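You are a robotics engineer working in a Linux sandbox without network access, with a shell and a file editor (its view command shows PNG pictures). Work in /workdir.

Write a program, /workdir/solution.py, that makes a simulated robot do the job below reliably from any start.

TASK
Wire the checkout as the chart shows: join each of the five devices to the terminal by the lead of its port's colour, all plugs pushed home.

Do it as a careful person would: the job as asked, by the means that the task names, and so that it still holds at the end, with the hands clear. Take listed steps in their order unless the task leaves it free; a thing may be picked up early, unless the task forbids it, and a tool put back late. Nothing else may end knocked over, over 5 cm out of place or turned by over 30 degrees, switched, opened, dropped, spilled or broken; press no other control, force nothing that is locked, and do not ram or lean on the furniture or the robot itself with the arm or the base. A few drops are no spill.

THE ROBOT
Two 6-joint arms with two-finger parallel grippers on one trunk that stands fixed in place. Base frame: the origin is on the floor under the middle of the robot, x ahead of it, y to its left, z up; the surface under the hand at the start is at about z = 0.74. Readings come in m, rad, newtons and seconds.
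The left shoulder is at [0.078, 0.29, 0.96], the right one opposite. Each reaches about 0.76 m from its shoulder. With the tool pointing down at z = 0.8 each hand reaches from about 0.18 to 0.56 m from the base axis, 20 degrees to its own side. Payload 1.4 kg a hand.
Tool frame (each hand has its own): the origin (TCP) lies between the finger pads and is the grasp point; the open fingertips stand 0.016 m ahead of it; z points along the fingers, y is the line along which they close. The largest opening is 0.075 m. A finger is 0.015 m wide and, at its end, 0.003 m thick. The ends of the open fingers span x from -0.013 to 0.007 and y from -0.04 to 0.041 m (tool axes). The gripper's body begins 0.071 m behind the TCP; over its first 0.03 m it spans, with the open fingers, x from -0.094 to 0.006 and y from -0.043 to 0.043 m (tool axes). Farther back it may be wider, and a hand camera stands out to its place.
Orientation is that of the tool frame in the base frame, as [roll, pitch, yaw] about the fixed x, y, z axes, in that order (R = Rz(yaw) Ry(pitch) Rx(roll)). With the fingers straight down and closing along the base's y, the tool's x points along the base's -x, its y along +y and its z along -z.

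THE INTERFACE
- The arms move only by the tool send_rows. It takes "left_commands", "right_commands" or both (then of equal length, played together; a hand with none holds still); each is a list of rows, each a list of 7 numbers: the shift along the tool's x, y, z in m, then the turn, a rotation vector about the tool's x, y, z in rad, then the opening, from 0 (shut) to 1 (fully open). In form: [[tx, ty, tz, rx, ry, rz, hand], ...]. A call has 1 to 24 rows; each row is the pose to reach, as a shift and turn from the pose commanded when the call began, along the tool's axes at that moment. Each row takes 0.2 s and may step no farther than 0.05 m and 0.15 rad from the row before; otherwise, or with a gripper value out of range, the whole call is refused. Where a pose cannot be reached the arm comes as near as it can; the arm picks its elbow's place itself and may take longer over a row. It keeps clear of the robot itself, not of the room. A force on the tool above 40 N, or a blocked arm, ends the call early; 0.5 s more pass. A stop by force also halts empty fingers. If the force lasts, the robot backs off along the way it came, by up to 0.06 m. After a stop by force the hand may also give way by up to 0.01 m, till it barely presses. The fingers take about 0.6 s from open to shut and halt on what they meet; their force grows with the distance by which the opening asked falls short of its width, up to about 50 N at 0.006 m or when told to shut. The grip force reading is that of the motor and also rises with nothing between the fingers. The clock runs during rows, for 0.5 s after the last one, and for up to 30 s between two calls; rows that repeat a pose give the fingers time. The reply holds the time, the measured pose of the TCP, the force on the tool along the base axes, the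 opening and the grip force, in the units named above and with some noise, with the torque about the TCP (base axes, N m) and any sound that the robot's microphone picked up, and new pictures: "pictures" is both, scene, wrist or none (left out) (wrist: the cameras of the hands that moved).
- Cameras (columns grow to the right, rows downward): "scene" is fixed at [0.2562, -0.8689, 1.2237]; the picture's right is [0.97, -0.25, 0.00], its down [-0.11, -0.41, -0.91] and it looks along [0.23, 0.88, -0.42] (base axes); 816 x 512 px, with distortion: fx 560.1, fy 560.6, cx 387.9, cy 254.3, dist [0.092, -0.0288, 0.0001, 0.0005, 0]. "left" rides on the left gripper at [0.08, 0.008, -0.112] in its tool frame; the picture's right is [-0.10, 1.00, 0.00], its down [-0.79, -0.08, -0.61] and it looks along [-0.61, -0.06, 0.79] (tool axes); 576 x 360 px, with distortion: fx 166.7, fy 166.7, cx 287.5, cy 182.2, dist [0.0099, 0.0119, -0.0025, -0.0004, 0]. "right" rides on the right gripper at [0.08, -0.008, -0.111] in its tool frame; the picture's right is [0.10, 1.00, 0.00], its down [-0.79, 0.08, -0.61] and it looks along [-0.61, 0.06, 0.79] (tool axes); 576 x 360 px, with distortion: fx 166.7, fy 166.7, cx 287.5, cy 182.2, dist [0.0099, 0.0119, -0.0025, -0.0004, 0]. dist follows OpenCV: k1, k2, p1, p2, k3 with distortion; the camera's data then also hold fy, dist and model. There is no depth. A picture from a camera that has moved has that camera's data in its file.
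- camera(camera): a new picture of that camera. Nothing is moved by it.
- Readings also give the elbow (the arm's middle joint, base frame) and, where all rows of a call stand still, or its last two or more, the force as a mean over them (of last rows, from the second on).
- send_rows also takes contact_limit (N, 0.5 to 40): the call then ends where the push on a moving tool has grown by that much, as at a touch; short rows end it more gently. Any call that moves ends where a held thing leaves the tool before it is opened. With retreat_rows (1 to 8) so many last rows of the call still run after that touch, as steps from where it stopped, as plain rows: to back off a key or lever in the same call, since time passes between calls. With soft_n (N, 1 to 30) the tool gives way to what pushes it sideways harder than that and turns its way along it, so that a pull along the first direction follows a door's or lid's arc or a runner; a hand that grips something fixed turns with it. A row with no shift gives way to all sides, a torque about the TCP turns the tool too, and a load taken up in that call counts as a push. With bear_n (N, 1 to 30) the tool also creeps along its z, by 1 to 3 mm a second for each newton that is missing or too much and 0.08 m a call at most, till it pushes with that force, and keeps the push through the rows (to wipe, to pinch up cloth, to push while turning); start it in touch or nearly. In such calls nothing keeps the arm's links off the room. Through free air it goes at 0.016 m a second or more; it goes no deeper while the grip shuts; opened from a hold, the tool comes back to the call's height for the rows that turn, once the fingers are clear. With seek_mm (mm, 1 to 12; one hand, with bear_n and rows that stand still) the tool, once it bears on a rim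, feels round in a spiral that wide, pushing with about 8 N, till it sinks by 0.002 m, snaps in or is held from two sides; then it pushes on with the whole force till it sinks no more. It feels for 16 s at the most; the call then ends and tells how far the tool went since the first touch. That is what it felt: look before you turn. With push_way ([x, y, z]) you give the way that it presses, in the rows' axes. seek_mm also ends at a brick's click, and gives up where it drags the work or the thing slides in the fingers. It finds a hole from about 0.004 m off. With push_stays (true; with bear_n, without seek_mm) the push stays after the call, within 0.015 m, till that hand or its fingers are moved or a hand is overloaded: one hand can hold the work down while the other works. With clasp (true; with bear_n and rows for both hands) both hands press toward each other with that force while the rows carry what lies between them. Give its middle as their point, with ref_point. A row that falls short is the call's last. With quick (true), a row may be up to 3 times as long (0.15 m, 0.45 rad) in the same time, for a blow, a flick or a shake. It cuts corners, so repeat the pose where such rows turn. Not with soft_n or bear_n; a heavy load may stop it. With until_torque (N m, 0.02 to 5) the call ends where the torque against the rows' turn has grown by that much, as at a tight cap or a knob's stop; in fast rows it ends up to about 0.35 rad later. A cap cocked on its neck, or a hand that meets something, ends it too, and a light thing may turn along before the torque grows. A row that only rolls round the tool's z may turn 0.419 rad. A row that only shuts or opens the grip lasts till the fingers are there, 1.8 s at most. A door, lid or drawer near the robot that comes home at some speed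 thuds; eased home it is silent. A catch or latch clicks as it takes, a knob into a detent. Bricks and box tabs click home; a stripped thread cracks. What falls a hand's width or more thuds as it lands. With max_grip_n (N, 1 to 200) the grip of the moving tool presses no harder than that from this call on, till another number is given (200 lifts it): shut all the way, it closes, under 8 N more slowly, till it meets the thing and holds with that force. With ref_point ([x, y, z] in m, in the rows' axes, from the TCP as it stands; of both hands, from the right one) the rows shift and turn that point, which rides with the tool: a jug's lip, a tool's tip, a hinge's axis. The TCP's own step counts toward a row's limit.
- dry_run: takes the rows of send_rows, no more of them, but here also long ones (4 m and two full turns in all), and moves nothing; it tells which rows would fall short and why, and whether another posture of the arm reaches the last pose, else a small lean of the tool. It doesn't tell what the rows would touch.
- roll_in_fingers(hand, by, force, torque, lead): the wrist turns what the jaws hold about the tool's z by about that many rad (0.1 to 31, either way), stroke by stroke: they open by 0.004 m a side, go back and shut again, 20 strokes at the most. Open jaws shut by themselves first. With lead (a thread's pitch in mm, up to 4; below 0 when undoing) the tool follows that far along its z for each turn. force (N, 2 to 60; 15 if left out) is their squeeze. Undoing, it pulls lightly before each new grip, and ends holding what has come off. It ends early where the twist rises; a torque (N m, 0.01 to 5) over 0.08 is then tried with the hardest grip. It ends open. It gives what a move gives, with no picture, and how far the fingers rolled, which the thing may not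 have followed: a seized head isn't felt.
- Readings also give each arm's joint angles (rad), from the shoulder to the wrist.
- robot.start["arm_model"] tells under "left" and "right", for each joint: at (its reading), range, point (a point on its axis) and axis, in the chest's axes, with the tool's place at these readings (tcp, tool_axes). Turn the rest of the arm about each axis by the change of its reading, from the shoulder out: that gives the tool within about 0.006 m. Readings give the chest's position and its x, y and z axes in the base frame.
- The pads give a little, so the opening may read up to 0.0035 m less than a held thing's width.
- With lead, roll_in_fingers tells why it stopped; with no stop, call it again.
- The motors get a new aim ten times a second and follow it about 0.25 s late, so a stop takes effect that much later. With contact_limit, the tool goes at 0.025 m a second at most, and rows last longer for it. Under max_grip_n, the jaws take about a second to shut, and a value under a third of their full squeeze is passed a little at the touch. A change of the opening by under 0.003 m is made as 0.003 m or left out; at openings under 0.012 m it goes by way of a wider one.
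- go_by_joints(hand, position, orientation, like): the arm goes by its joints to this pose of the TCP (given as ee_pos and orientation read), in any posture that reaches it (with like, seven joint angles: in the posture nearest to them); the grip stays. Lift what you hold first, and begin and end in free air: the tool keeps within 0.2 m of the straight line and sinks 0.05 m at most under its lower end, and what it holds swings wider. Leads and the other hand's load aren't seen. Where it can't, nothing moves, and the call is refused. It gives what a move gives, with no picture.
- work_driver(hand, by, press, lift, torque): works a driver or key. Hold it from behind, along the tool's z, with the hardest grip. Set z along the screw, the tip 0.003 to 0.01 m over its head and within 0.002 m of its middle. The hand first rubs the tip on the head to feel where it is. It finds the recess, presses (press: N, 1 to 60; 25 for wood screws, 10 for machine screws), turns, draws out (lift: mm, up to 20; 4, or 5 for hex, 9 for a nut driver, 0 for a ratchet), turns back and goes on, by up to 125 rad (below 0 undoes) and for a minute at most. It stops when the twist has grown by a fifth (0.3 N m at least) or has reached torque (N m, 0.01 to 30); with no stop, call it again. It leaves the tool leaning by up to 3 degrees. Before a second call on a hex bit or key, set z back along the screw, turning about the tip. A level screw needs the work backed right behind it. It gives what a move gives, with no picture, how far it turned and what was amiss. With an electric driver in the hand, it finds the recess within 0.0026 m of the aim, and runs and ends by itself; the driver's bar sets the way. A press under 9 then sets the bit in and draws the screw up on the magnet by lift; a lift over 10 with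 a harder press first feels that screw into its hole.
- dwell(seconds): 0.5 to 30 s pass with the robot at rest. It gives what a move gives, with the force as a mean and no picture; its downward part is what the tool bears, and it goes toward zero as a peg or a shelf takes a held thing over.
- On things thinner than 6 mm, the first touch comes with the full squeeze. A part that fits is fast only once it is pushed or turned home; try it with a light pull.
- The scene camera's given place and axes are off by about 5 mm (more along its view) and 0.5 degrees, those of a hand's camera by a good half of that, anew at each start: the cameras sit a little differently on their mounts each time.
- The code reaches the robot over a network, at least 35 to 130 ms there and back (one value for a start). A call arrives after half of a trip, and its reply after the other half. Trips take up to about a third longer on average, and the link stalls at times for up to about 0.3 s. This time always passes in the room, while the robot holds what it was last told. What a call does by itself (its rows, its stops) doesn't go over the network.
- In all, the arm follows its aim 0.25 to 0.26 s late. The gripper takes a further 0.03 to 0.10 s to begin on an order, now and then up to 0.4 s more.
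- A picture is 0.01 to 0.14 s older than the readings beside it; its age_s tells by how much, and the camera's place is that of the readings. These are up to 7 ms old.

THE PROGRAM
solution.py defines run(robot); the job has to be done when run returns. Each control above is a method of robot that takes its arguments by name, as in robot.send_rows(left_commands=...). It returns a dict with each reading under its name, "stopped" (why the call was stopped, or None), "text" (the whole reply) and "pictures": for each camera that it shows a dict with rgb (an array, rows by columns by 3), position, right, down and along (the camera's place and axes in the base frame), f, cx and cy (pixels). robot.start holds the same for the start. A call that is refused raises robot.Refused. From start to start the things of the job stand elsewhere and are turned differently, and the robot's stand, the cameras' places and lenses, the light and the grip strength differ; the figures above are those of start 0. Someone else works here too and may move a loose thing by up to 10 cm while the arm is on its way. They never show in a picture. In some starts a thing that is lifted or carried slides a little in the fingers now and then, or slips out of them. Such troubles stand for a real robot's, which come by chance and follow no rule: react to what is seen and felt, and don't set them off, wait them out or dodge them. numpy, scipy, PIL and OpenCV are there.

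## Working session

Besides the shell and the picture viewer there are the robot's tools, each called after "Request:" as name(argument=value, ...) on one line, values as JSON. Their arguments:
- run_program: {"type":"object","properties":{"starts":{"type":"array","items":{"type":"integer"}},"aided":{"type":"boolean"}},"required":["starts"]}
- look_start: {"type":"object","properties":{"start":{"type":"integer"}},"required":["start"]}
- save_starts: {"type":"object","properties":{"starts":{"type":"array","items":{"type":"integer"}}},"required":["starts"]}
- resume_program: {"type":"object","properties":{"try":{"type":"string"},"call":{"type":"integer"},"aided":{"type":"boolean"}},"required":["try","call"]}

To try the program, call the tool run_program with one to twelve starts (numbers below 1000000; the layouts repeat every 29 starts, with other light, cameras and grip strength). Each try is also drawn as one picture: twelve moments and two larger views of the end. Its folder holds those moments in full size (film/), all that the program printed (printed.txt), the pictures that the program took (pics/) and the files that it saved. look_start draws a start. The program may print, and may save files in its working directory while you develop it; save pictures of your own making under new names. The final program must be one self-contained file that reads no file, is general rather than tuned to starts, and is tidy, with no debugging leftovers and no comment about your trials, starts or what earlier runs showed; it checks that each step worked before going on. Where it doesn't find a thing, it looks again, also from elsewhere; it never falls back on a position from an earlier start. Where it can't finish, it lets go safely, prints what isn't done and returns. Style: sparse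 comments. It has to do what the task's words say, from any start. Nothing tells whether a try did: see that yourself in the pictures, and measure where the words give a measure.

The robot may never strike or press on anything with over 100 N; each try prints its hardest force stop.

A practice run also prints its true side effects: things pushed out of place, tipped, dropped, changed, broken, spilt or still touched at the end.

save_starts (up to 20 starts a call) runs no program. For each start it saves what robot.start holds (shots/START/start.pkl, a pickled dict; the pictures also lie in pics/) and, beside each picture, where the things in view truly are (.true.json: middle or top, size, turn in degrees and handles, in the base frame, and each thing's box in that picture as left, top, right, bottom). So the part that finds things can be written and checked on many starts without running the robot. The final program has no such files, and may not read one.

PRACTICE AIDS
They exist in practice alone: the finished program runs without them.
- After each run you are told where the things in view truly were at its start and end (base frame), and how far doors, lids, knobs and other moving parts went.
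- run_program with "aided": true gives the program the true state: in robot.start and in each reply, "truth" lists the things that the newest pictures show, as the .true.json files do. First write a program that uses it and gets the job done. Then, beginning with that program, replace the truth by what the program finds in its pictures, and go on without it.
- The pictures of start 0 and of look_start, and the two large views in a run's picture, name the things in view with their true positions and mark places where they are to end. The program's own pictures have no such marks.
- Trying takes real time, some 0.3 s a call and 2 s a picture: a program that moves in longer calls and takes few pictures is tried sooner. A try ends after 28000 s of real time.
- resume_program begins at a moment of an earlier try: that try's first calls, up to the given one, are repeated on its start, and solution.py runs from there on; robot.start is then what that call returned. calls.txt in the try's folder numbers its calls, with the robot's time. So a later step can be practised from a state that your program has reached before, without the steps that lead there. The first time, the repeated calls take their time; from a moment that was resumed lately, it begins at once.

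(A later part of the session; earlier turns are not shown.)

```bash
cd /workdir; cat src/d_job.py
```

```text
class Grip:
    """A way to take a plug by its sides. With flip the hand faces the cable.

    The hand leans sideways by lean as it takes the plug, and by roll at the port.
    """

    def __init__(self, arm, tilt, back=0.0, flip=0.0, lean=0.0, roll=0.0):
        self.arm, self.tilt, self.back, self.flip, self.lean, self.roll = arm, tilt, back, flip, lean, roll

    def pose(self, middle, yaw, lift=0.0, rolled=False):
        R = turn((self.lean + rolled * self.roll) * heading(yaw)) @ hand_axes(yaw + self.flip, self.tilt)
        return middle - self.back * heading(yaw) - 0.016 * R[:, 2] + (lift - 0.003) * UP, R


class Hold:
    """A plug in a hand, kept in the frame of that hand's camera."""

    def __init__(self, view, plug):
        self.arm, self.colour, self.width = view.arm, plug.colour, view.opening
        self.roll = 0.0
        self.take(view, plug)

    def take(self, view, plug):
        self.middle, self.axes = (plug.middle - view.eye) @ view.R, view.R.T @ plug.axes

    def plug(self):
        eye, R = self.arm.camera(self.arm.angles())
        return Plug(self.colour, eye + R @ self.middle, R @ self.axes)

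    def nose(self):
        """How far the plug's body stands out before the middle of the fingertips."""
        plug, (p, R) = self.plug(), self.arm.pose()
        return BODY[0] + (plug.middle - p - 0.016 * R[:, 2]) @ plug.axes[:, 0]

    def pose_for(self, middle, axes):
        """The hand's pose that puts the plug there, rolled about its pin if the reach asks for it."""
        plug = self.plug()
        p, R = self.arm.pose()
        swing = axes @ turn([self.roll, 0, 0]) @ plug.axes.T
        return middle + swing @ (p - plug.middle), swing @ R


class Hands:
    """Looking, taking, carrying and plugging in."""

    def __init__(self, robot):
        self.arms = [Arm(robot, "left"), Arm(robot, "right")]
        self.row = Row(self.arms)
        self.active = None

    def travel(self, arm, p, R, height=0.85):
        """Move an empty hand over the leads to a pose, with the other one out of the way."""
        if arm is not self.active:
            self.stow(self.arms[arm is self.arms[0]])
            self.active = arm
        start, axes = arm.pose()
        swing = np.linalg.norm(turn_between(axes, R))
        if np.linalg.norm((p - start)[:2]) > 0.015 or swing > 0.3:
            if start[2] < height - 0.01:
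                arm.rise(height)
            if swing > 2:
                between = np.r_[(start + p)[:2] / 2, max(height, start[2])]
                arm.glide(between, hand_axes(np.arctan2(*(between - arm.shoulder)[1::-1]), 0.2))
            arm.glide(np.r_[p[:2], max(height, p[2])] if p[2] < height - 0.01 else p, R)
            if p[2] >= height - 0.01:
                return
        arm.move(p, R)

    def stow(self, arm):
        start = arm.pose()[0]
        rest = np.array([0.33, 0.34 * arm.side, 0.97])
        if np.linalg.norm(start - rest) > 0.03:
            if start[2] < 0.86:
                arm.rise(0.88)
            arm.glide(rest, hand_axes(0.0, 0.35))

    def look(self, arm, rough=False):
        view = arm.picture()
        view.good = self.row.register(view, rough)
        note("look", view)  #D
        return view

    def best_arm(self, p, R):
        return max(self.arms, key=lambda arm: min(arm.ease(p, R), 0.15) + 0.01 * (arm is self.active))

    def reachable(self, arm, place, depth, z, yaw, tilt):
        """The pose in front of the row, or the nearest one along the row that the arm can take."""
        R = hand_axes(self.row.yaw + yaw, tilt)
        for shift in sorted(np.arange(-0.3, 0.31, 0.03), key=abs):
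            p = self.row.point(place + shift, depth, z)
            if arm.ease(p, R) > 0.05:
                return p, R
        return None

    def look_down(self, place, depth, z=0.89):
        """A picture of the counter round a spot, from as nearly above it as an arm can get."""
        row = self.row
        for tilt, back in ((0.0, 0.0), (0.0, -0.05), (0.25, 0.0), (0.25, 0.06)):
            p, R = row.point(place, depth + back - 0.01, z), hand_axes(row.yaw, tilt)
            arm = self.best_arm(p, R)
            if arm.ease(p, R) > 0.03:
                break
        pose = self.reachable(arm, place, depth + back - 0.01, z, 0.0, tilt)
        if not pose:
            raise Trouble("a part of the counter is out of sight")
        arm.grip = 0.0
        self.travel(arm, *pose)
        return self.look(arm)

    def find_row(self):
        for radius, z in ((0.32, 0.88), (0.37, 0.87), (0.29, 0.84)):
            for arm, yaw in zip(self.arms * 2, (0.0, 0.0, 0.75, -0.75)):
                arm.grip = 0.0
                p = (radius + 0.07 * abs(yaw)) * heading(yaw + 0.2 * arm.side * (yaw == 0)) + z * UP
                self.travel(arm, p, hand_axes(yaw, 0.5))
                view = arm.picture()
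                if self.row.begin(view):
                    return view
        raise Trouble("the ports were not found")

    def survey(self):
        """Find the ten ports, and let both arms learn their errors from them."""
        row = self.row
        first = self.find_row()
        place = row.spot(first.tcp)[0]
        stands = [(0.0, 0.17, 0.85, 0.0, 0.55), (0.05, 0.14, 0.83, 0.3, 0.6), (0.12, 0.12, 0.86, -0.3, 0.4)]
        for arm in sorted(self.arms, key=lambda arm: arm is not first.arm):
            arm.grip = 0.0
            for shift, depth, z, yaw, tilt in stands:
                pose = self.reachable(arm, place + shift * arm.side, depth, z, yaw * arm.side, tilt)
                if pose:
                    self.travel(arm, *pose, height=z)
                    view = self.look(arm, rough=True)
                    if view.good:
                        row.discover(view)
        for lap in range(4):
            places = np.linspace(row.places.min() - 0.03, row.places.max() + 0.03, 5 + lap % 2)
            for i, place in enumerate(places if self.active.side < 0 else places[::-1]):
                yaw, tilt = 0.25 * (-1) ** (i + lap), 0.5 + 0.12 * (i % 2)
                arm = self.best_arm(row.point(place, 0.09, 0.82), hand_axes(row.yaw + yaw, tilt))
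                pose = self.reachable(arm, place, 0.09, 0.82, yaw, tilt)
                if pose:
                    self.travel(arm, *pose, height=0.82)
                    row.discover(self.look(arm, rough=True))
            for view in row.views:
                row.discover(view)
                row.measure(view, 0.004)
            row.prune()
            row.adjust(3)
            if row.complete:
                for arm in self.arms:
                    arm.wall = row.along, row.places.max() + WALL
                return
        raise Trouble("not all ports were found")

    def fits(self, grip, middle, yaw, margin=0.0):
        """Whether a grip can be taken on a plug at that place, clear of the devices and the plugs in them."""
        row, arm = self.row, grip.arm
        p, R = grip.pose(middle, yaw)
        parts = p + np.vstack([HAND, arm.mount[0] + box_corners(0.018)]) @ R.T
        place, depth = row.spot(parts).T
        if np.any(row.covers(parts) & (parts[:, 2] < DEVICE_TOP)):
            return False
        for port in row.ports:
            if port.filled and np.any((np.abs(place - row.place(port)) < 0.011) & (depth < 0.04) & (parts[:, 2] < 0.79)):
                return False
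        return min(arm.ease(p + lift * UP, R) for lift in (0.0, 0.06)) > margin

    def choose(self, grips, middle, yaw):
        """Those of the grips that can be taken on a plug at that place, the handy ones first."""
        return sorted((grip for grip in grips if self.fits(grip, middle, yaw)), key=lambda grip: (
            not self.fits(grip, middle, yaw, 0.06), grip.flip + abs(grip.tilt - 0.6) + 3 * abs(grip.lean),
            -grip.arm.ease(*grip.pose(middle, yaw))))

    def grips(self, middle, yaw, may_lean=True):
        """All upright grips on a plug, or else those that lean away from what is in the way."""
        upright = [Grip(arm, *way, flip) for flip in (0.0, np.pi) for way in TAKING for arm in self.arms]
        leaning = [Grip(arm, *way, lean=lean) for lean in (0.3, -0.3, 0.45, -0.45) for way in LEANING for arm in self.arms]
        return self.choose(upright, middle, yaw) or self.choose(leaning * may_lean, middle, yaw)

    def pluggers(self, port, tiers=PLUGGING):
        """The plainest grips that can put a plug into a port. A round pin may be rolled for more reach."""
        row, place = self.row, self.row.place(port)
        middles = [row.point(place, BODY[0] + out, PORT_Z) for out in (0.0, PIN[port.colour] + 0.018)]
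        for ways in tiers:
            for roll in (0.0, 0.25, 0.45) if port.colour in ROUND_PINS else (0.0,):
                grips = [Grip(arm, *way, roll=roll * np.sign(place - row.spot(arm.shoulder)[0]))
                         for way in ways for arm in self.arms]
                grips = [grip for grip in grips if all(
                    grip.arm.ease(*grip.pose(middle, row.yaw, rolled=True)) > 0.02 for middle in middles)]
                if grips:
                    return grips
        return []

    def hover(self, grip, plug):
        """Look at a loose plug from close above it. Gives the plug as it lies now, and the view."""
        arm = grip.arm
        arm.grip = OPEN / 0.075
        p, R = grip.pose(plug.middle, plug.yaw, 0.07)
        self.travel(arm, p, R, height=p[2] if arm.pose()[0][2] < 0.84 else 0.85)
        view = self.look(arm)
        near = [new for new in find_plugs(view, self.row, plug.colour) if np.linalg.norm(new.middle - plug.middle) < 0.025]
        same = fit_plug(view, self.row, plug, LYING * 0.4)
        if same.score > 0.45 and all(np.linalg.norm(new.middle - same.middle) > 0.015 for new in near):
            return same, view
        if not near:
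            raise Missed(f"the {plug.colour} plug is not where it was seen")
        return min(near, key=lambda new: np.linalg.norm(new.middle - plug.middle)), view

    def close_on(self, grip, plug, lift, rolled=False, flatten=False):
        """Lower the open fingers round a plug and shut them. Gives a view of it."""
        arm = grip.arm
        miss = arm.lower(*grip.pose(plug.middle, plug.yaw, lift, rolled))
        if np.linalg.norm(miss[:2]) > 0.005 or miss[2] + lift > 0.009:
            raise Missed(f"the fingers did not get round the {plug.colour} plug")
        if flatten:
            # In a light grip the plug can turn, and lies down flat as it is pressed on the counter.
            arm.set_grip(0.0, 3)
            arm.pulse(plug.middle, -9 * UP)
        arm.set_grip(0.0)
        view = self.look(arm)
        note("shut", arm, grip.pose(plug.middle, plug.yaw, lift)[0], lift)  #D
        if not 0.016 < arm.opening < 0.0188:
            raise Missed(f"the {plug.colour} plug was not gripped squarely")
        return view

    def grasp(self, grip, plug):
        """Take a plug from the counter; a second time if it does not seem to lie flat."""
        arm, row, colour = grip.arm, self.row, plug.colour
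        arm.move(*grip.pose(plug.middle, plug.yaw, 0.032))
        view = self.look(arm)
        plug = fit_plug(view, row, plug, LYING * [0.2, 0.5, 1, 1, 1, 0.3])
        note("low", plug)  #D
        if plug.score < 0.3:
            raise Missed(f"the {colour} plug is not where it was seen")
        view = self.close_on(grip, plug, 0.003 * cable_at(view, plug, (-0.012, 0.008), COLOURS))
        plug = self.gripped(view, grip, plug)
        if plug.score < 0.8 and abs(best_fit(view, row, plug, ASKEW, SLIDES).axes[2, 0]) > 0.08:
            arm.set_grip(0.026)
            arm.move(*grip.pose(plug.middle, plug.yaw, 0.012))
            view = self.close_on(grip, plug, 0.003, flatten=True)
            plug = self.gripped(view, grip, plug)
        return Hold(view, plug)

    def gripped(self, view, grip, plug):
        """The plug as it lies once the fingers have drawn it into line."""
        across = view.tool[:, 1]
        middle = plug.middle + across * ((view.tcp - plug.middle) @ across)
        plug = Plug(plug.colour, middle, turn((np.arctan2(-across[0], across[1]) - grip.flip) * UP))
        fitted = fit_plug(view, self.row, plug, GRIPPED)
        if abs((fitted.middle - middle) @ plug.axes[:, 0] - 0.001) > 0.004:
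            fitted = fit_plug(view, self.row, plug, GRIPPED * [0.01, 1, 1, 1, 1, 1])
        note("hold", Hold(view, plug), fitted)  #D
        return fitted

    def grasp_seated(self, grip, plug):
        arm = grip.arm
        arm.grip = OPEN / 0.075
        self.travel(arm, *grip.pose(plug.middle, plug.yaw, 0.05, True), height=0.83)
        arm.move(*grip.pose(plug.middle, plug.yaw, 0.028, True))
        self.look(arm)
        view = self.close_on(grip, plug, 0.002, True)
        hold = Hold(view, Plug(plug.colour, plug.middle, plug.axes @ turn([grip.roll, 0, 0])))
        hold.roll = grip.roll
        return hold

    def back_out(self, hold, grip):
        """Draw the held plug back along the counter, from under a cable."""
        plug = hold.plug()
        for back in (0.04, 0.025):
            if self.fits(grip, plug.middle - back * plug.axes[:, 0], plug.yaw):
                p, R = hold.arm.pose()
                return hold.arm.move(p - back * plug.axes[:, 0] + 0.002 * UP, R, 0.01)

    def check(self, hold):
        """Look at the held plug, and note it if it has slid. Tells whether it sits well enough to be plugged in."""
        view, before = self.look(hold.arm), hold.plug()
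        same = fit_plug(view, self.row, before, CARRIED)
        note("check", hold, same)  #D
        if same.score > 0.75:
            return True
        slid, askew = (best_fit(view, self.row, before, spread, SLIDES) for spread in (SLID, ASKEW))
        note("slid", hold, slid)  #D
        note("slid", hold, askew)  #D
        pitch = (askew.axes - before.axes)[2, 0]
        if abs(pitch) > 0.09 and askew.score - max(same.score, slid.score) > (0.25 if hold.colour == "white" else 0.14):
            note("taken askew")  #D
            hold.take(view, askew)
            return askew.score > 0.6 and -0.27 < pitch < 0.15
        if slid.score - same.score > 0.25:
            note("taken slid")  #D
            hold.take(view, slid)
            return slid.score > 0.6
        return same.score > 0.4

    def carried(self, hold, place, depth, yaw):
        """The hand's pose with the plug above a spot, or as near to that as the arm can get with ease."""
        poses = [hold.pose_for(self.row.point(place, max(depth - inward, min(depth, 0.045)), CARRY_Z + lift),
                               turn(yaw * UP)) for inward, lift in DODGES]
        return next((pose for gap, margin in ((0.015, 0.1), (0.0, 0.1), (0.0, 0.0)) for pose in poses
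                     if hold.arm.clearance(*pose) > gap and hold.arm.ease(*pose) > margin), poses[0])

    def carry(self, hold, place, depth, yaw):
        """Bring the held plug over the others to above a spot. A loose lead is towed well out from the ports."""
        plug, corner = hold.plug(), self.row.spot(TRUNK)[0]
        start, now = self.row.spot(plug.middle)
        stops = [(start, max(now, 0.045), yaw + wrap(plug.yaw - yaw))]
        if start > corner > place:
            stops.append((corner, 0.045, (stops[0][2] + yaw) / 2))
        if len(self.row.free(hold.colour)) == 2 and abs(place - start) > 0.15:
            stops += [(0.8 * stops[-1][0] + 0.2 * place, 0.19, yaw), (place, 0.19, yaw)]
        stops = np.array(stops + [(place, depth, yaw)])
        poses = [self.carried(hold, *stop) for a, b in zip(stops, stops[1:])
                 for stop in np.linspace(a, b, 2 + int(np.linalg.norm((b - a) / [0.019, 0.019, 0.06])))[:-1]]
        note("route", [mm(np.r_[self.row.spot(p), p[2]]).round().tolist() for p, R in poses[::3]])  #D
        hold.arm.move(*self.carried(hold, place, depth, yaw), 0.02, poses)

    def lay(self, hold, place, depth, yaw):
        hold.roll = 0.0
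        self.carry(hold, place, depth, yaw)
        p, R = hold.pose_for(self.row.point(place, depth, LEVEL), turn(yaw * UP))
        hold.arm.move(p + 0.02 * UP, R, 0.012)
        hold.arm.lower(p, R)

    def insert(self, hold, grip, port, fussy):
        row, arm = self.row, hold.arm
        place, depth = row.place(port), 0.03 + BODY[0] + PIN[port.colour]
        hold.roll = grip.roll
        self.carry(hold, place + 0.03 * np.sign(row.spot(arm.shoulder)[0] - place), depth, row.yaw)
        if not (self.check(hold) and hold.nose() > 0.01) and fussy:
            raise Trouble(f"the {hold.colour} plug sits badly in the fingers")
        arm.move(*self.carried(hold, place, depth, row.yaw), 0.02)
        heights, height = [0.002, -0.002, 0.0], 0.0003
        for _ in range(4):
            arm.move(*self.run_up(hold, port, [0, 0, height]), 0.01)
            self.approach(hold, port, height)
            depths = self.press(hold, port)
            if port.filled:
                return
            plug, miss = hold.plug(), self.offset(hold, port)
            if len(depths) > 3:
                # Wedged: the pin is in the hole, but not in line with it.
                hold.axes = hold.axes @ turn([0, 0.05 if miss[2] > -0.0005 else -0.05, 0])
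                hold.middle = hold.middle - hold.axes[:, 2] * (miss[2] + (hold.plug().tip - plug.tip)[2])
                height = 0.0003
                self.pull(hold, port)
            elif abs(depths[0] - 0.002) > 0.002:
                # The camera is least sure along its line of sight; a tip that met the face tells that error.
                hold.middle = hold.middle * (1 - (depths[0] - 0.0015) / (hold.middle @ hold.axes[:, 0]))
            elif heights:
                height = heights.pop(0)
        raise Trouble(f"the {hold.colour} plug did not go in")

    def offset(self, hold, port):
        """The plug's tip from the port's middle: inward, along the row and up."""
        return (hold.plug().tip - self.row.middle(port)) @ turn(self.row.yaw * UP)

    def toward(self, hold, port, offset):
        """The hand's pose that puts the tip at that offset, with the plug pointing down a little."""
        level = turn(self.row.yaw * UP)
        axes = level @ turn([0, 0.015, 0])
        return hold.pose_for(self.row.middle(port) + level @ offset - axes[:, 0] * (BODY[0] + PIN[port.colour]), axes)

    def run_up(self, hold, port, offset):
        """The hand's pose with the tip some way before a port, as far as there is room."""
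        poses = [self.toward(hold, port, offset - np.array([gap, 0, 0])) for gap in (0.028, 0.022, 0.016)]
        return next((pose for pose in poses if hold.arm.ease(*pose) > 0.06), poses[-1])

    def approach(self, hold, port, height):
        """Step up to the port until the tip enters or stalls. Steady steps keep the joints' friction on one side."""
        arm, looked, stalls = hold.arm, False, 0
        for _ in range(24):
            if not looked and self.offset(hold, port)[0] > -0.013:
                looked = self.look(arm)
            depth = self.offset(hold, port)[0]
            if depth > 0.004 or stalls == 3:
                break
            arm.shift(*self.toward(hold, port, [depth + (0.006 if depth < -0.009 else 0.003), 0, height]), 0.8)
            stalls = stalls + 1 if depth > -0.005 and self.offset(hold, port)[0] < depth + 0.0007 else 0
            note("step", self, hold, port)  #D

    def press(self, hold, port):
        """Push ever harder, while that helps, until the plug snaps home. Gives the depth after each push."""
        arm, depths = hold.arm, []
        arm.heard.discard("snap")
        for force in (6, 12, 22, 24, 27, 30):
            if force > 22 and (depths[-1] < depths[0] + 0.0013 or depths[-1] < depths[-2] - 0.001 or arm.adrift == 2):
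                break
            q = arm.angles()
            travel = arm.solve(*self.toward(hold, port, self.offset(hold, port) + [0.002, 0, 0]), q)[0] - q
            # A plug wedges when its rear rides up or sinks, so the push slants against that.
            slant = np.clip(0.06 + 80 * self.offset(hold, port)[2], -0.2, 0.3)
            arm.pulse(hold.plug().tip, force * (self.row.inward - slant * UP), travel)
            depths.append(self.offset(hold, port)[0])
            note("lean", self, hold, port, force)  #D
            port.filled = "snap" in arm.heard
            if port.filled:
                break
        arm.relax()
        note("end", self, hold, port)  #D
        return depths

    def pull(self, hold, port):
        """Draw a plug back from its port, ever harder if it is caught."""
        arm = hold.arm
        for force in (6, 13, 16, 19, 23, 27, 0):
            if self.offset(hold, port)[0] < 0:
                port.filled = False
                arm.heard.discard("pop")
                return arm.move(*self.run_up(hold, port, self.offset(hold, port) * [0, 1, 1]), 0.01)
            if force:
                arm.pulse(hold.plug().tip, -force * self.row.inward)
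        arm.relax()
        raise Trouble(f"the {port.colour} plug did not come out")

    def pinch(self, grip, spot, yaw, way):
        """Pinch a cable that lies on the counter, and draw it that way."""
        arm, row = grip.arm, self.row
        arm.grip = OPEN / 0.075
        p, R = grip.pose(row.point(*spot, TABLE + 0.002), yaw)
        self.travel(arm, p + 0.03 * UP, R)
        try:
            arm.lower(p, R)
            arm.set_grip(0.0)
            arm.move(p + 0.008 * UP, R, 0.01)
            arm.move(*grip.pose(row.point(*spot + way, TABLE + 0.01), yaw), 0.012)
        finally:
            self.let_go(arm)

    def let_go(self, arm):
        arm.set_grip(0.027)
        p = arm.pose()[0]
        arm.rise(p[2] + 0.03, 0.01, -0.003 * self.row.inward * (self.row.spot(p)[1] < 0.035))
        arm.rise(p[2] + 0.07)


def cable_at(view, plug, span, colours):
    """Whether a lead of one of these colours lies beside a plug, along that stretch of it."""
    x, y = np.meshgrid(np.arange(*span, 0.002), np.outer([-1, 1], np.linspace(0.014, 0.02, 4)))
    points = plug.middle + np.dstack([x, y, np.full(x.shape, -0.004)]) @ plug.axes.T
    seen = view.sees(points) & (points[..., 2] < PORT_Z)
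    return any(np.any(view.sample(points, colour_mask(view, colour))[seen] > 0.6) for colour in colours)
```

```bash
cd /workdir; cat src/c_plug.py; cat src/z_dev.py; cat dev/m.py; cat dev/x7.py; cat dev/ed.py; cat dev/off.py
```

```text
class Plug:
    """A plug's body: its middle, and axes that point to the tip, to its left and up."""

    def __init__(self, colour, middle, axes, score=0.0):
        self.colour, self.middle, self.axes, self.score = colour, middle, axes, score

    @property
    def yaw(self):
        return np.arctan2(self.axes[1, 0], self.axes[0, 0])

    @property
    def tip(self):
        return self.middle + self.axes[:, 0] * (BODY[0] + PIN[self.colour])


def box_corners(half):
    return np.array([[x, y, z] for x in (-1, 1) for y in (-1, 1) for z in (-1, 1)]) * half


def plug_shape(yaw, lean):
    """A lying plug as it shows on a millimetre map of the counter, for a line of sight with that lean."""
    shape = np.zeros((71, 71), np.uint8)
    boot = np.vstack([box_corners([0, half, half]) - [x, 0, 0] for x, half in ((0.015, 0.0042), (0.025, 0.0028))])
    for part in (box_corners(BODY), boot, box_corners([0.005, 0.0018, 0.0018]) - [0.029, 0, 0]):
        part = part @ turn(yaw * UP).T
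        flat = (part[:, :2] + part[:, 2:] * lean) * 1000 + 35
        cv2.fillConvexPoly(shape, cv2.convexHull(np.int32(flat * 16)), 255, cv2.LINE_AA, 4)
    return cv2.GaussianBlur(shape.astype(np.float32), (0, 0), 1.2)


def colour_mask(view, colour):
    """From 0 to 1: how surely each pixel belongs to a lead of that colour."""
    rgb = cv2.GaussianBlur(view.rgb, (0, 0), 0.6)
    return np.clip(tint(rgb, colour) / (rgb.max(2) + 25) / FULL_TINT[colour], 0, 1).astype(np.float32)


def find_plugs(view, row, colour):
    """The plugs of a colour that lie on the counter in a view, best first."""
    x, y = np.meshgrid(*(np.arange(-340, 341) * 0.001 + centre for centre in view.eye[:2]))
    ground = np.dstack([x, y, np.full(x.shape, LEVEL)])
    chart = view.sample(ground, colour_mask(view, colour))
    room = ndimage.gaussian_filter(ndimage.distance_transform_edt(chart > 0.5), 2)
    seated = [row.seat(port).middle for port in row.of_colour(colour) if port.filled]
    plugs = []
    for i, j in np.argwhere((room == ndimage.maximum_filter(room, 21)) & (room > 5) & (room < 18)):
        point = ground[i, j]
        lean = (point - view.eye)[:2] / (view.eye[2] - LEVEL)
        if min(i, j, 680 - i, 680 - j) < 48 or np.linalg.norm(lean) > 1.6 or not view.sees(point):
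            continue
        if row.covers(point) or any(
                np.linalg.norm(view.on_level(view.project(at), LEVEL)[0] - point) < 0.012 for at in seated):
            continue
        window = chart[i - 47:i + 48, j - 47:j + 48]
        score, (dj, di), yaw = max(
            (*cv2.minMaxLoc(cv2.matchTemplate(window, plug_shape(yaw, lean), cv2.TM_CCOEFF_NORMED))[1::2], yaw)
            for yaw in np.arange(-np.pi, np.pi, np.pi / 18))
        plug = Plug(colour, ground[i + di - 12, j + dj - 12], turn(yaw * UP), score)
        if score > 0.6:
            plug = fit_plug(view, row, plug, LYING)
            plug.score *= score
            if plug.score > 0.38 and view.sees(plug.middle + box_corners(BODY) @ plug.axes.T).all():
                plugs.append(plug)
    plugs.sort(key=lambda plug: -plug.score)
    return [plug for i, plug in enumerate(plugs)
            if all(np.linalg.norm(plug.middle - other.middle) > 0.015 for other in plugs[:i])]


def outline_misses(view, row, plug, smooth, reach):
    """Points of the body's outline, their outward directions in the picture, and where the edge is found."""
    corners = plug.middle + box_corners(BODY - ROUNDING) @ plug.axes.T
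    pixels = view.project(corners)
    hull = cv2.convexHull(pixels.astype(np.float32), returnPoints=False)[:, 0]
    points, normals = [], []
    for a, b in zip(hull, np.roll(hull, -1)):
        edge = pixels[b] - pixels[a]
        count = int(np.linalg.norm(edge) / 1.2)
        for share in (np.arange(count) + 0.5) / max(count, 1):
            points.append(corners[a] + share * (corners[b] - corners[a]))
            normals.append(np.array([edge[1], -edge[0]]) / np.linalg.norm(edge))
    points, normals = np.array(points), np.array(normals)
    slope = (view.project(points[:, None] + 1e-5 * np.eye(3)) - view.project(points)[:, None]) / 1e-5
    slope = np.einsum("nij,nj->ni", slope, normals)
    steps = np.arange(-reach - 1.5, reach + 1.6, 0.25)
    offsets = ROUNDING * np.linalg.norm(slope, axis=1)[:, None] + steps
    at = (view.project(points)[:, None] + offsets[..., None] * normals[:, None]).astype(np.float32)
    across, middle = cv2.remap(smooth, at[..., 0], at[..., 1], cv2.INTER_CUBIC), len(steps) // 2
    inside = across[:, middle - 12:middle - 7].mean(1)
    contrast = inside - across[:, middle + 8:middle + 13].mean(1)
    if plug.colour != "white":
        contrast -= 0.8 * contrast.mean(1, keepdims=True)
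    contrast /= np.linalg.norm(contrast, axis=1, keepdims=True) + 1e-6
    fall = -ndimage.gaussian_filter1d(np.einsum("nij,nj->ni", across, contrast), 2.5, order=1)
    top = fall[:, 6:-6].argmax(1) + 6
    before, height, after = (fall[np.arange(len(top)), top + k] for k in (-1, 0, 1))
    miss = steps[top] + 0.125 * (before - after) / np.minimum(before - 2 * height + after, -1e-6)
    clear = ~row.on_plate(view, at[:, middle], plug.colour)
    sharp = np.clip(height / max(np.percentile(height, 50), 1.0), 0, 1) * (height >= np.maximum(before, after))
    sharp *= tint(inside, plug.colour) > 0.2 * FULL_TINT[plug.colour] * (inside.max(1) + 25)
    return points[clear], slope[clear], miss[clear], (sharp * (sharp > 0.3))[clear]


def fit_plug(view, row, plug, spread):
    """Fit the body's outline. Spread says how far it may shift and turn in its own axes; the score is the share met."""
    smooth = cv2.GaussianBlur(view.rgb, (0, 0), 0.5)
    fitted, change = plug, np.zeros(6)
    for reach in (4, 3, 2, 1.5, 1.5):
        points, slope, miss, sharp = outline_misses(view, row, fitted, smooth, reach)
        J = np.c_[slope @ plug.axes, np.cross(points - fitted.middle, slope) @ plug.axes]
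        step = np.zeros(6)
        for _ in range(3):
            weight = (sharp / 0.5) ** 2 / (1 + ((miss - J @ step) / (0.3 * reach)) ** 2)
            step = np.linalg.solve((J.T * weight) @ J + np.diag(spread ** -2), J.T @ (weight * miss) - change / spread ** 2)
        change += step
        fitted = Plug(plug.colour, plug.middle + plug.axes @ change[:3], plug.axes @ turn(change[3:]),
                      np.sum((sharp > 0) & (np.abs(miss - J @ step) < 0.8)) / max(len(miss), 20))
    return fitted


def best_fit(view, row, plug, spread, shifts):
    return max((fit_plug(view, row, Plug(plug.colour, plug.middle + plug.axes @ shift, plug.axes), spread)
                for shift in shifts), key=lambda fitted: fitted.score)


class Counter:
    """What was last seen in front of the row: the loose plugs, and a map of the leads and the free room."""

    def __init__(self, row):
        self.row = row
        self.plugs = {colour: [] for colour in COLOURS}
        places = np.arange(row.places.min() - 0.25, row.places.max() + 0.25, CELL)
        self.spots = np.dstack(np.meshgrid(places, np.arange(0, 0.33, CELL)))
        self.owner = np.full(self.spots.shape[:2], "", object)
        self.hints = dict.fromkeys(COLOURS, np.array([row.places.mean(), 0.12]))

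    def missing(self, colour):
        return len(self.row.free(colour)) - len(self.plugs[colour])

    def update(self, view):
        reach = 1.3 * (view.eye[2] - TABLE)
        points = self.row.point(self.spots[..., :1], self.spots[..., 1:], TABLE + 0.003)
        seen = view.sees(points) & (np.linalg.norm((points - view.eye)[..., :2], axis=-1) < reach)
        rgb = view.sample(points, cv2.GaussianBlur(view.rgb, (0, 0), 1.0)) / COUNTER_RGB
        bare = (rgb.mean(-1) > 0.45) & (rgb[..., 1] > 0.87 * rgb.max(-1)) & (rgb.min(-1) > 0.85 * rgb.max(-1))
        owner = np.where(bare, "free", "other").astype(object)
        owner[view.sample(points, colour_mask(view, "white")) > 0.8] = "white"
        for colour in COLOURS[:4]:
            core = view.sample(points, colour_mask(view, colour)) > 0.1
            owner[core | ndimage.binary_dilation(core, np.ones((3, 3))) & np.isin(owner, ("other", "white"))] = colour
        # What is wider than a plug is no part of a lead.
        bulky = ndimage.minimum_filter((owner != "free") & view.sees(points), 9)
        owner[ndimage.maximum_filter(bulky, 15) & (owner != "free")] = "other"
        self.owner[seen] = owner[seen]
        for colour in COLOURS:
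            found = find_plugs(view, self.row, colour)
            old = [plug for plug in self.plugs[colour]
                   if all(np.linalg.norm(plug.middle - new.middle) > 0.02 for new in found)
                   and (np.linalg.norm((plug.middle - view.eye)[:2]) > 0.75 * reach
                        or not view.sees(plug.middle + 1.5 * box_corners(BODY)).all())]
            self.plugs[colour] = (found + old)[:len(self.row.free(colour))]

    def forget(self, colour, hint):
        """The lead has been moved, to about there."""
        self.plugs[colour].clear()
        self.owner[self.owner == colour] = "free"
        self.hints[colour] = hint

    def whereabouts(self, colour):
        cells = self.spots[(self.owner == colour) & (self.spots[..., 1] > 0.04)]
        spot = np.median(cells, 0) if len(cells) > 25 else self.hints[colour]
        return np.array([spot[0], np.clip(spot[1], 0.08, 0.19)])

    def strands(self, colour):
        """Spots and yaws where the bare cable lies in the open, the best ones to pinch first."""
        row, own, room = self.row, self.owner == colour, self.room(colour)
        cells, found = self.spots[own], []
        plugs = [row.spot(plug.middle) for plug in self.plugs[colour]]
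        seats = [[row.place(port), 0] for port in row.of_colour(colour) if port.filled]
        for spot, free in zip(cells, room[own]):
            near = cells[np.linalg.norm(cells - spot, axis=1) < 0.014]
            if len(near) < 5 or spot[1] < 0.05 or free < 0.012 or any(
                    np.linalg.norm(near.mean(0) - strand[1]) < 0.007 for strand in found):
                continue
            (across, along), axes = np.linalg.eigh(np.cov(near.T))
            to_plug = min((np.linalg.norm(spot - plug) for plug in plugs), default=0.1)
            to_seat = min((np.linalg.norm(spot - seat) for seat in seats), default=0.2)
            if across < 0.4 * along and to_plug > 0.03 and to_seat > 0.09:
                cost = to_plug - to_seat - 3 * min(free, 0.03) - spot[1]
                found.append((cost, near.mean(0), row.yaw + np.arctan2(axes[0, 1], -axes[1, 1])))
        return [strand[1:] for strand in sorted(found, key=lambda strand: strand[0])]

    def room(self, colour):
        """For each cell, how far it is from anything but bare counter and the lead of that colour."""
        own = ndimage.binary_dilation(self.owner == colour, iterations=2)
        return CELL * ndimage.distance_transform_edt(own | (self.owner == "free"))

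    def cover(self, colour, spots):
        """Below 1 where the lead of that colour will lie once it is wired."""
        first, last = map(self.row.place, self.row.of_colour(colour))
        size = [(last - first) / 2 + 0.045, 0.18 - 0.2 * (last - first)]
        return np.linalg.norm((spots - [(first + last) / 2, 0]) / size, 3, axis=-1)




import pickle, time, traceback
np.set_printoptions(precision=4, suppress=True, linewidth=170)
LOG = []; EV = []
NOTES = open('notes.txt', 'w')
def say(*a): print(*a, file=NOTES, flush=True)
class Rec:
    def __init__(s, robot):
        s.robot = robot; s.Refused = robot.Refused; s.start = robot.start; LOG.append(robot.start); s.n = 0; s.last = robot.start; s.truth = robot.start.get('truth', [])
    def send_rows(s, **k):
        r = s.robot.send_rows(**k); s.n += 1; r['call'] = s.n; r['args'] = k; LOG.append(r); s.last = r
        if r.get('truth') and r.get('pictures'): s.truth = r['truth']
        if s.n > 1500: raise RuntimeError('cap')
        if r['stopped']: say(s.n, '  STOPPED', r['stopped'][:70])
        if 'out of reach' in r['text']: say(s.n, '  STOPPED short', r['text'].partition('can: ')[2][:90].split('\n')[0])
        if 'heard' in r['text']: say(s.n, '  ', heard(r))
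        return r
    def camera(s, **k):
        s.n += 1; r = s.robot.camera(**k); LOG.append(dict(call=s.n)); return r
def mm(x): return np.round(np.array(x) * 1000, 1)
def heard(r): return [l for l in r['text'].split('\n') if 'heard' in l]
def note(tag, *a):
    n = REC.n
    if tag == 'look':
        v = a[0]; v.call = n; v.keep = np.clip(v.rgb * 0.7 + 0.5, 0, 255).astype(np.uint8); REC.last['pictures'][v.arm.name]['rgb'] = None; v.reply = {k: x for k, x in REC.last.items() if k != 'pictures'}; v.command = v.arm.command
        say(n, 'look', v.arm.name, len(v.marks), mm(v.slack))
    elif tag == 'plugs':
        j = a[0]; say(n, 'plugs', ' '.join(c[0] + ':' + ','.join('(%.0f %.0f %.0f)' % (*j.row.spot(p.middle) * 1000, np.degrees(wrap(p.yaw - j.row.yaw))) for p in ps) for c, ps in j.counter.plugs.items()))
    elif tag == 'low': say(n, 'low', a[0].middle, round(np.degrees(a[0].yaw), 1), round(a[0].score, 2))
    elif tag == 'shut': say(n, 'shut', mm(a[0].pose()[0] - a[1]), a[0].opening, 'lift', a[2])
    elif tag in ('shift', 'wire'):
        j, p, g, t = a; say(n, '====', tag, p.colour, mm(j.row.spot(p.middle)), round(np.degrees(wrap(p.yaw - j.row.yaw))), g.arm.name, g.tilt, 'f'*round(g.flip/3)+'l'*bool(g.lean)+'r'*round(abs(g.roll)*4), '->', (mm(t[:2]), round(np.degrees(t[2] - j.row.yaw))) if tag == 'shift' else mm(j.row.place(t)), 't', REC.last['t'])
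    elif tag == 'seat':
        j, port, p = a; s = j.row.seat(port); say(n, 'seat', port.colour, mm(j.row.place(port)), mm((p.middle - s.middle) @ s.axes), round(p.score, 2))
    elif tag in ('hold', 'check', 'slid'):
        h, p = a; o = h.plug(); P, R = h.arm.pose()
        T = [t for t in REC.last.get('truth', []) if t['name'] == h.colour + ' plug']
        if T: tag += ' true %d' % (min(T, key=lambda t: np.linalg.norm(t['centre'] - p.middle))['tilt'] - 90)
        say(n, tag, 'moved', mm((p.middle - o.middle) @ o.axes), np.degrees(o.axes.T @ turn_between(o.axes, p.axes)).round(1), 'tip', mm((p.tip - o.tip) @ o.axes), 'score %.2f' % p.score, 'from tcp', mm((p.middle - P) @ p.axes), 'pitch %.1f' % np.degrees(p.axes[2, 0]))
    elif tag in ('step', 'lean', 'end'):
        j, h, port = a[:3]; e = np.degrees(turn_between(turn(j.row.yaw * UP), h.plug().axes)).round(1); pl = h.plug()
        T = [t for t in REC.last.get('truth', []) if t['name'] == port.colour + ' plug']
        t = min(T, key=lambda t: np.linalg.norm(t['centre'] - pl.middle)) if T else None
        EV.append((n, tag, port.colour, j.row.place(port), h.arm.name, j.offset(h, port), pl.middle, pl.axes, t, a[3:], 'snap' in h.arm.heard))
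        say(n, ' ', tag, mm(j.offset(h, port)), e, *a[3:], *((mm(t['centre']), t['yaw'], t['tilt']) if t else ()))
    else: say(n, tag, *a)
def save(job):
    for a in job.arms: a.robot = None
    for v in job.row.views: v.rgb = v.__dict__.pop('keep', np.zeros((360, 576, 3), np.uint8))
    def plain(o): return {k: x for k, x in o.__dict__.items() if k not in ('arm', 'marks', 'robot')}
    for r in LOG[1:]:
        for k, p in r.get('pictures', {}).items(): p['rgb'] = None
    pickle.dump(dict(log=LOG, ev=EV, arms=[plain(a) for a in job.arms], row=(job.row.yaw, job.row.distance, job.row.places), ports=[plain(p) for p in job.row.ports],
        views=[dict(plain(v), side=v.arm.name, marks=[(job.row.ports.index(m[0]), *m[1:]) for m in v.marks]) for v in job.row.views]), open('log.pkl', 'wb'))
def run(robot):
    global REC
    REC = Rec(robot); job = Job(REC)
    try: main(job)
    except Exception as e: say(traceback.format_exc()); print('CRASH', repr(e)[:100])
    print('cpu', time.process_time(), 'FILLED', sum(p.filled for p in job.row.ports), job.failures); save(job)
def main(job):
    job.work()
    job.finish()
def main(job):
    arm=job.arms[0]; rb=REC.robot; out=[]
    rng=np.random.default_rng(int(arm.q[0]*1e4)%1000)
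    P,R0=arm.chain(arm.command)[:2]
    while len(out)<500:
        xy=np.array([0.16,0.44])+rng.uniform([-0.1,-0.15],[0.2,0.2]); yaw=rng.uniform(-0.5,2.4); tilt=rng.uniform(-0.4,0.72)
        if xy[0]<0.15 and xy[1]<0.43: continue
        R=hand_axes(yaw,tilt); p=np.r_[xy,0.745]
        sols=[arm.solve(np.r_[xy,z],R) for z in (0.745,0.93)]
        if any(m>1e-3 or q[2]>3.0 for q,m in sols): continue
        a=np.arctan2(*(p-arm.shoulder)[1::-1]); up=np.r_[(arm.shoulder+0.33*heading(a))[:2],0.95]
        rows=[[float(x) for x in (*R0.T@(to-P),*R0.T@turn_between(R0,A),0.25)] for to,A in ((up,hand_axes(a,0.3)),(np.r_[xy,0.93],R),(p,R))]
        try: t=rb.dry_run(left_commands=rows); t=t['text'] if isinstance(t,dict) else str(t)
        except rb.Refused as e: t='REF '+str(e)
        out.append((p,yaw,tilt,sols[0][0],t))
    pickle.dump(out,open('dry.pkl','wb'))
def sub(f,a,b):
    s=open(f).read(); assert s.count(a)==1,(f,a,s.count(a)); open(f,'w').write(s.replace(a,b))
def cut(f,a,b,new):
    s=open(f).read(); i=s.index(a); j=s.index(b,i) if b else len(s); open(f,'w').write(s[:i]+new+s[j:])
A='src/a_arm.py'; B='src/b_view.py'; C='src/c_plug.py'; D='src/d_job.py'; E='src/e_plan.py'; Z='src/z_dev.py'
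import sys,pickle,time,glob
for f in ('a_arm','b_view','c_plug','d_job','e_plan'): exec(open(f'src/{f}.py').read())
np.set_printoptions(precision=4,suppress=True,linewidth=170)
class Rb:
    def __init__(s,st): s.start=st
def resid(row):
    o={0.0:[],LABEL:[]}
    for v in row.views:
        for i,h,px,sp in v.marks: o[h].append(px-v.project(row.middle(i)+h*UP))
    return {k:(len(x),np.median(np.abs(x),0)*1.48,np.std(x,0)) for k,x in o.items() if x}
def replay(d):
    L=pickle.load(open(d+'/log.pkl','rb')); rb=Rb(L[0])
    A=[Arm(rb,'left'),Arm(rb,'right')]; row=Row(A); n={'left':0,'right':0}
    for r in L[2:]:
        for a in A: a.read(r)
        for a in A:
            if a.name in r.get('pictures',{}):
                v=View(a,r['pictures'][a.name]); v.reply=r
                if not row.ports: row.begin(v); continue
                n[a.name]+=1
                if row.register(v,n[a.name]<5) and n[a.name]<12: row.discover(v)
    print(row.prune(),resid(row)); row.adjust(); row.truth=L[0].get('truth')
    return row

def load(d):
    D=pickle.load(open(d+'/log.pkl','rb')); rb=Rb(D['log'][0]); A=[Arm(rb,'left'),Arm(rb,'right')]
    for a,x in zip(A,D['arms']): a.__dict__.update(x)
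    row=Row(A); row.yaw,row.distance,row.places=D['row']
    for x in D['ports']: p=Port(''); p.__dict__.update(x); row.ports.append(p)
    for x in D['views']:
        v=View.__new__(View); v.__dict__.update(x); v.arm=A[x['side']=='right']; v.rgb=v.rgb.astype(np.float32)/(0.7 if v.rgb.dtype==np.uint8 else 1); v.marks=[(row.ports[m[0]],*m[1:]) for m in x['marks']]; row.views.append(v)
    row.complete=True; row.log=D['log']; row.by={getattr(v,'call',0):v for v in row.views}
    return row
def top(v,row,s0=-0.5,s1=0.45,d1=0.33,z=TABLE+0.008,cell=0.001):
    s,d=np.meshgrid(np.arange(s1,s0,-cell),np.arange(-0.04,d1,cell))
    P=row.point(s[...,None],d[...,None],z); im=v.sample(P)*np.where(v.sees(P),1,0.4)[...,None]
    return np.clip(im[...,::-1]*1.2,0,255).astype(np.uint8).copy(), (lambda p:(int((s1-row.spot(p)[0])/cell),int((row.spot(p)[1]+0.04)/cell)))

def rebalance(v,row):
    v.balance(row.point(v.eye @ row.along + np.linspace(-0.25, 0.25, 40)[:, None, None], np.linspace(0.01, 0.2, 20)[:, None], TABLE))

def note(*a): pass
def jobof(d):
    row=load('runs/'+d); job=Job.__new__(Job); Job.__init__(job,Rb(row.log[0])); job.arms,job.row=row.arms,row; job.active=row.arms[0]
    for p in row.ports: p.filled=False
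    job.counter=Counter(row); return job,row
def gs(g): return '%s%.2f/%d%s%s'%(g.arm.name[0],g.tilt,g.back*1000,'f'*bool(g.flip),' r%.2f'%g.roll if g.roll else '')
```

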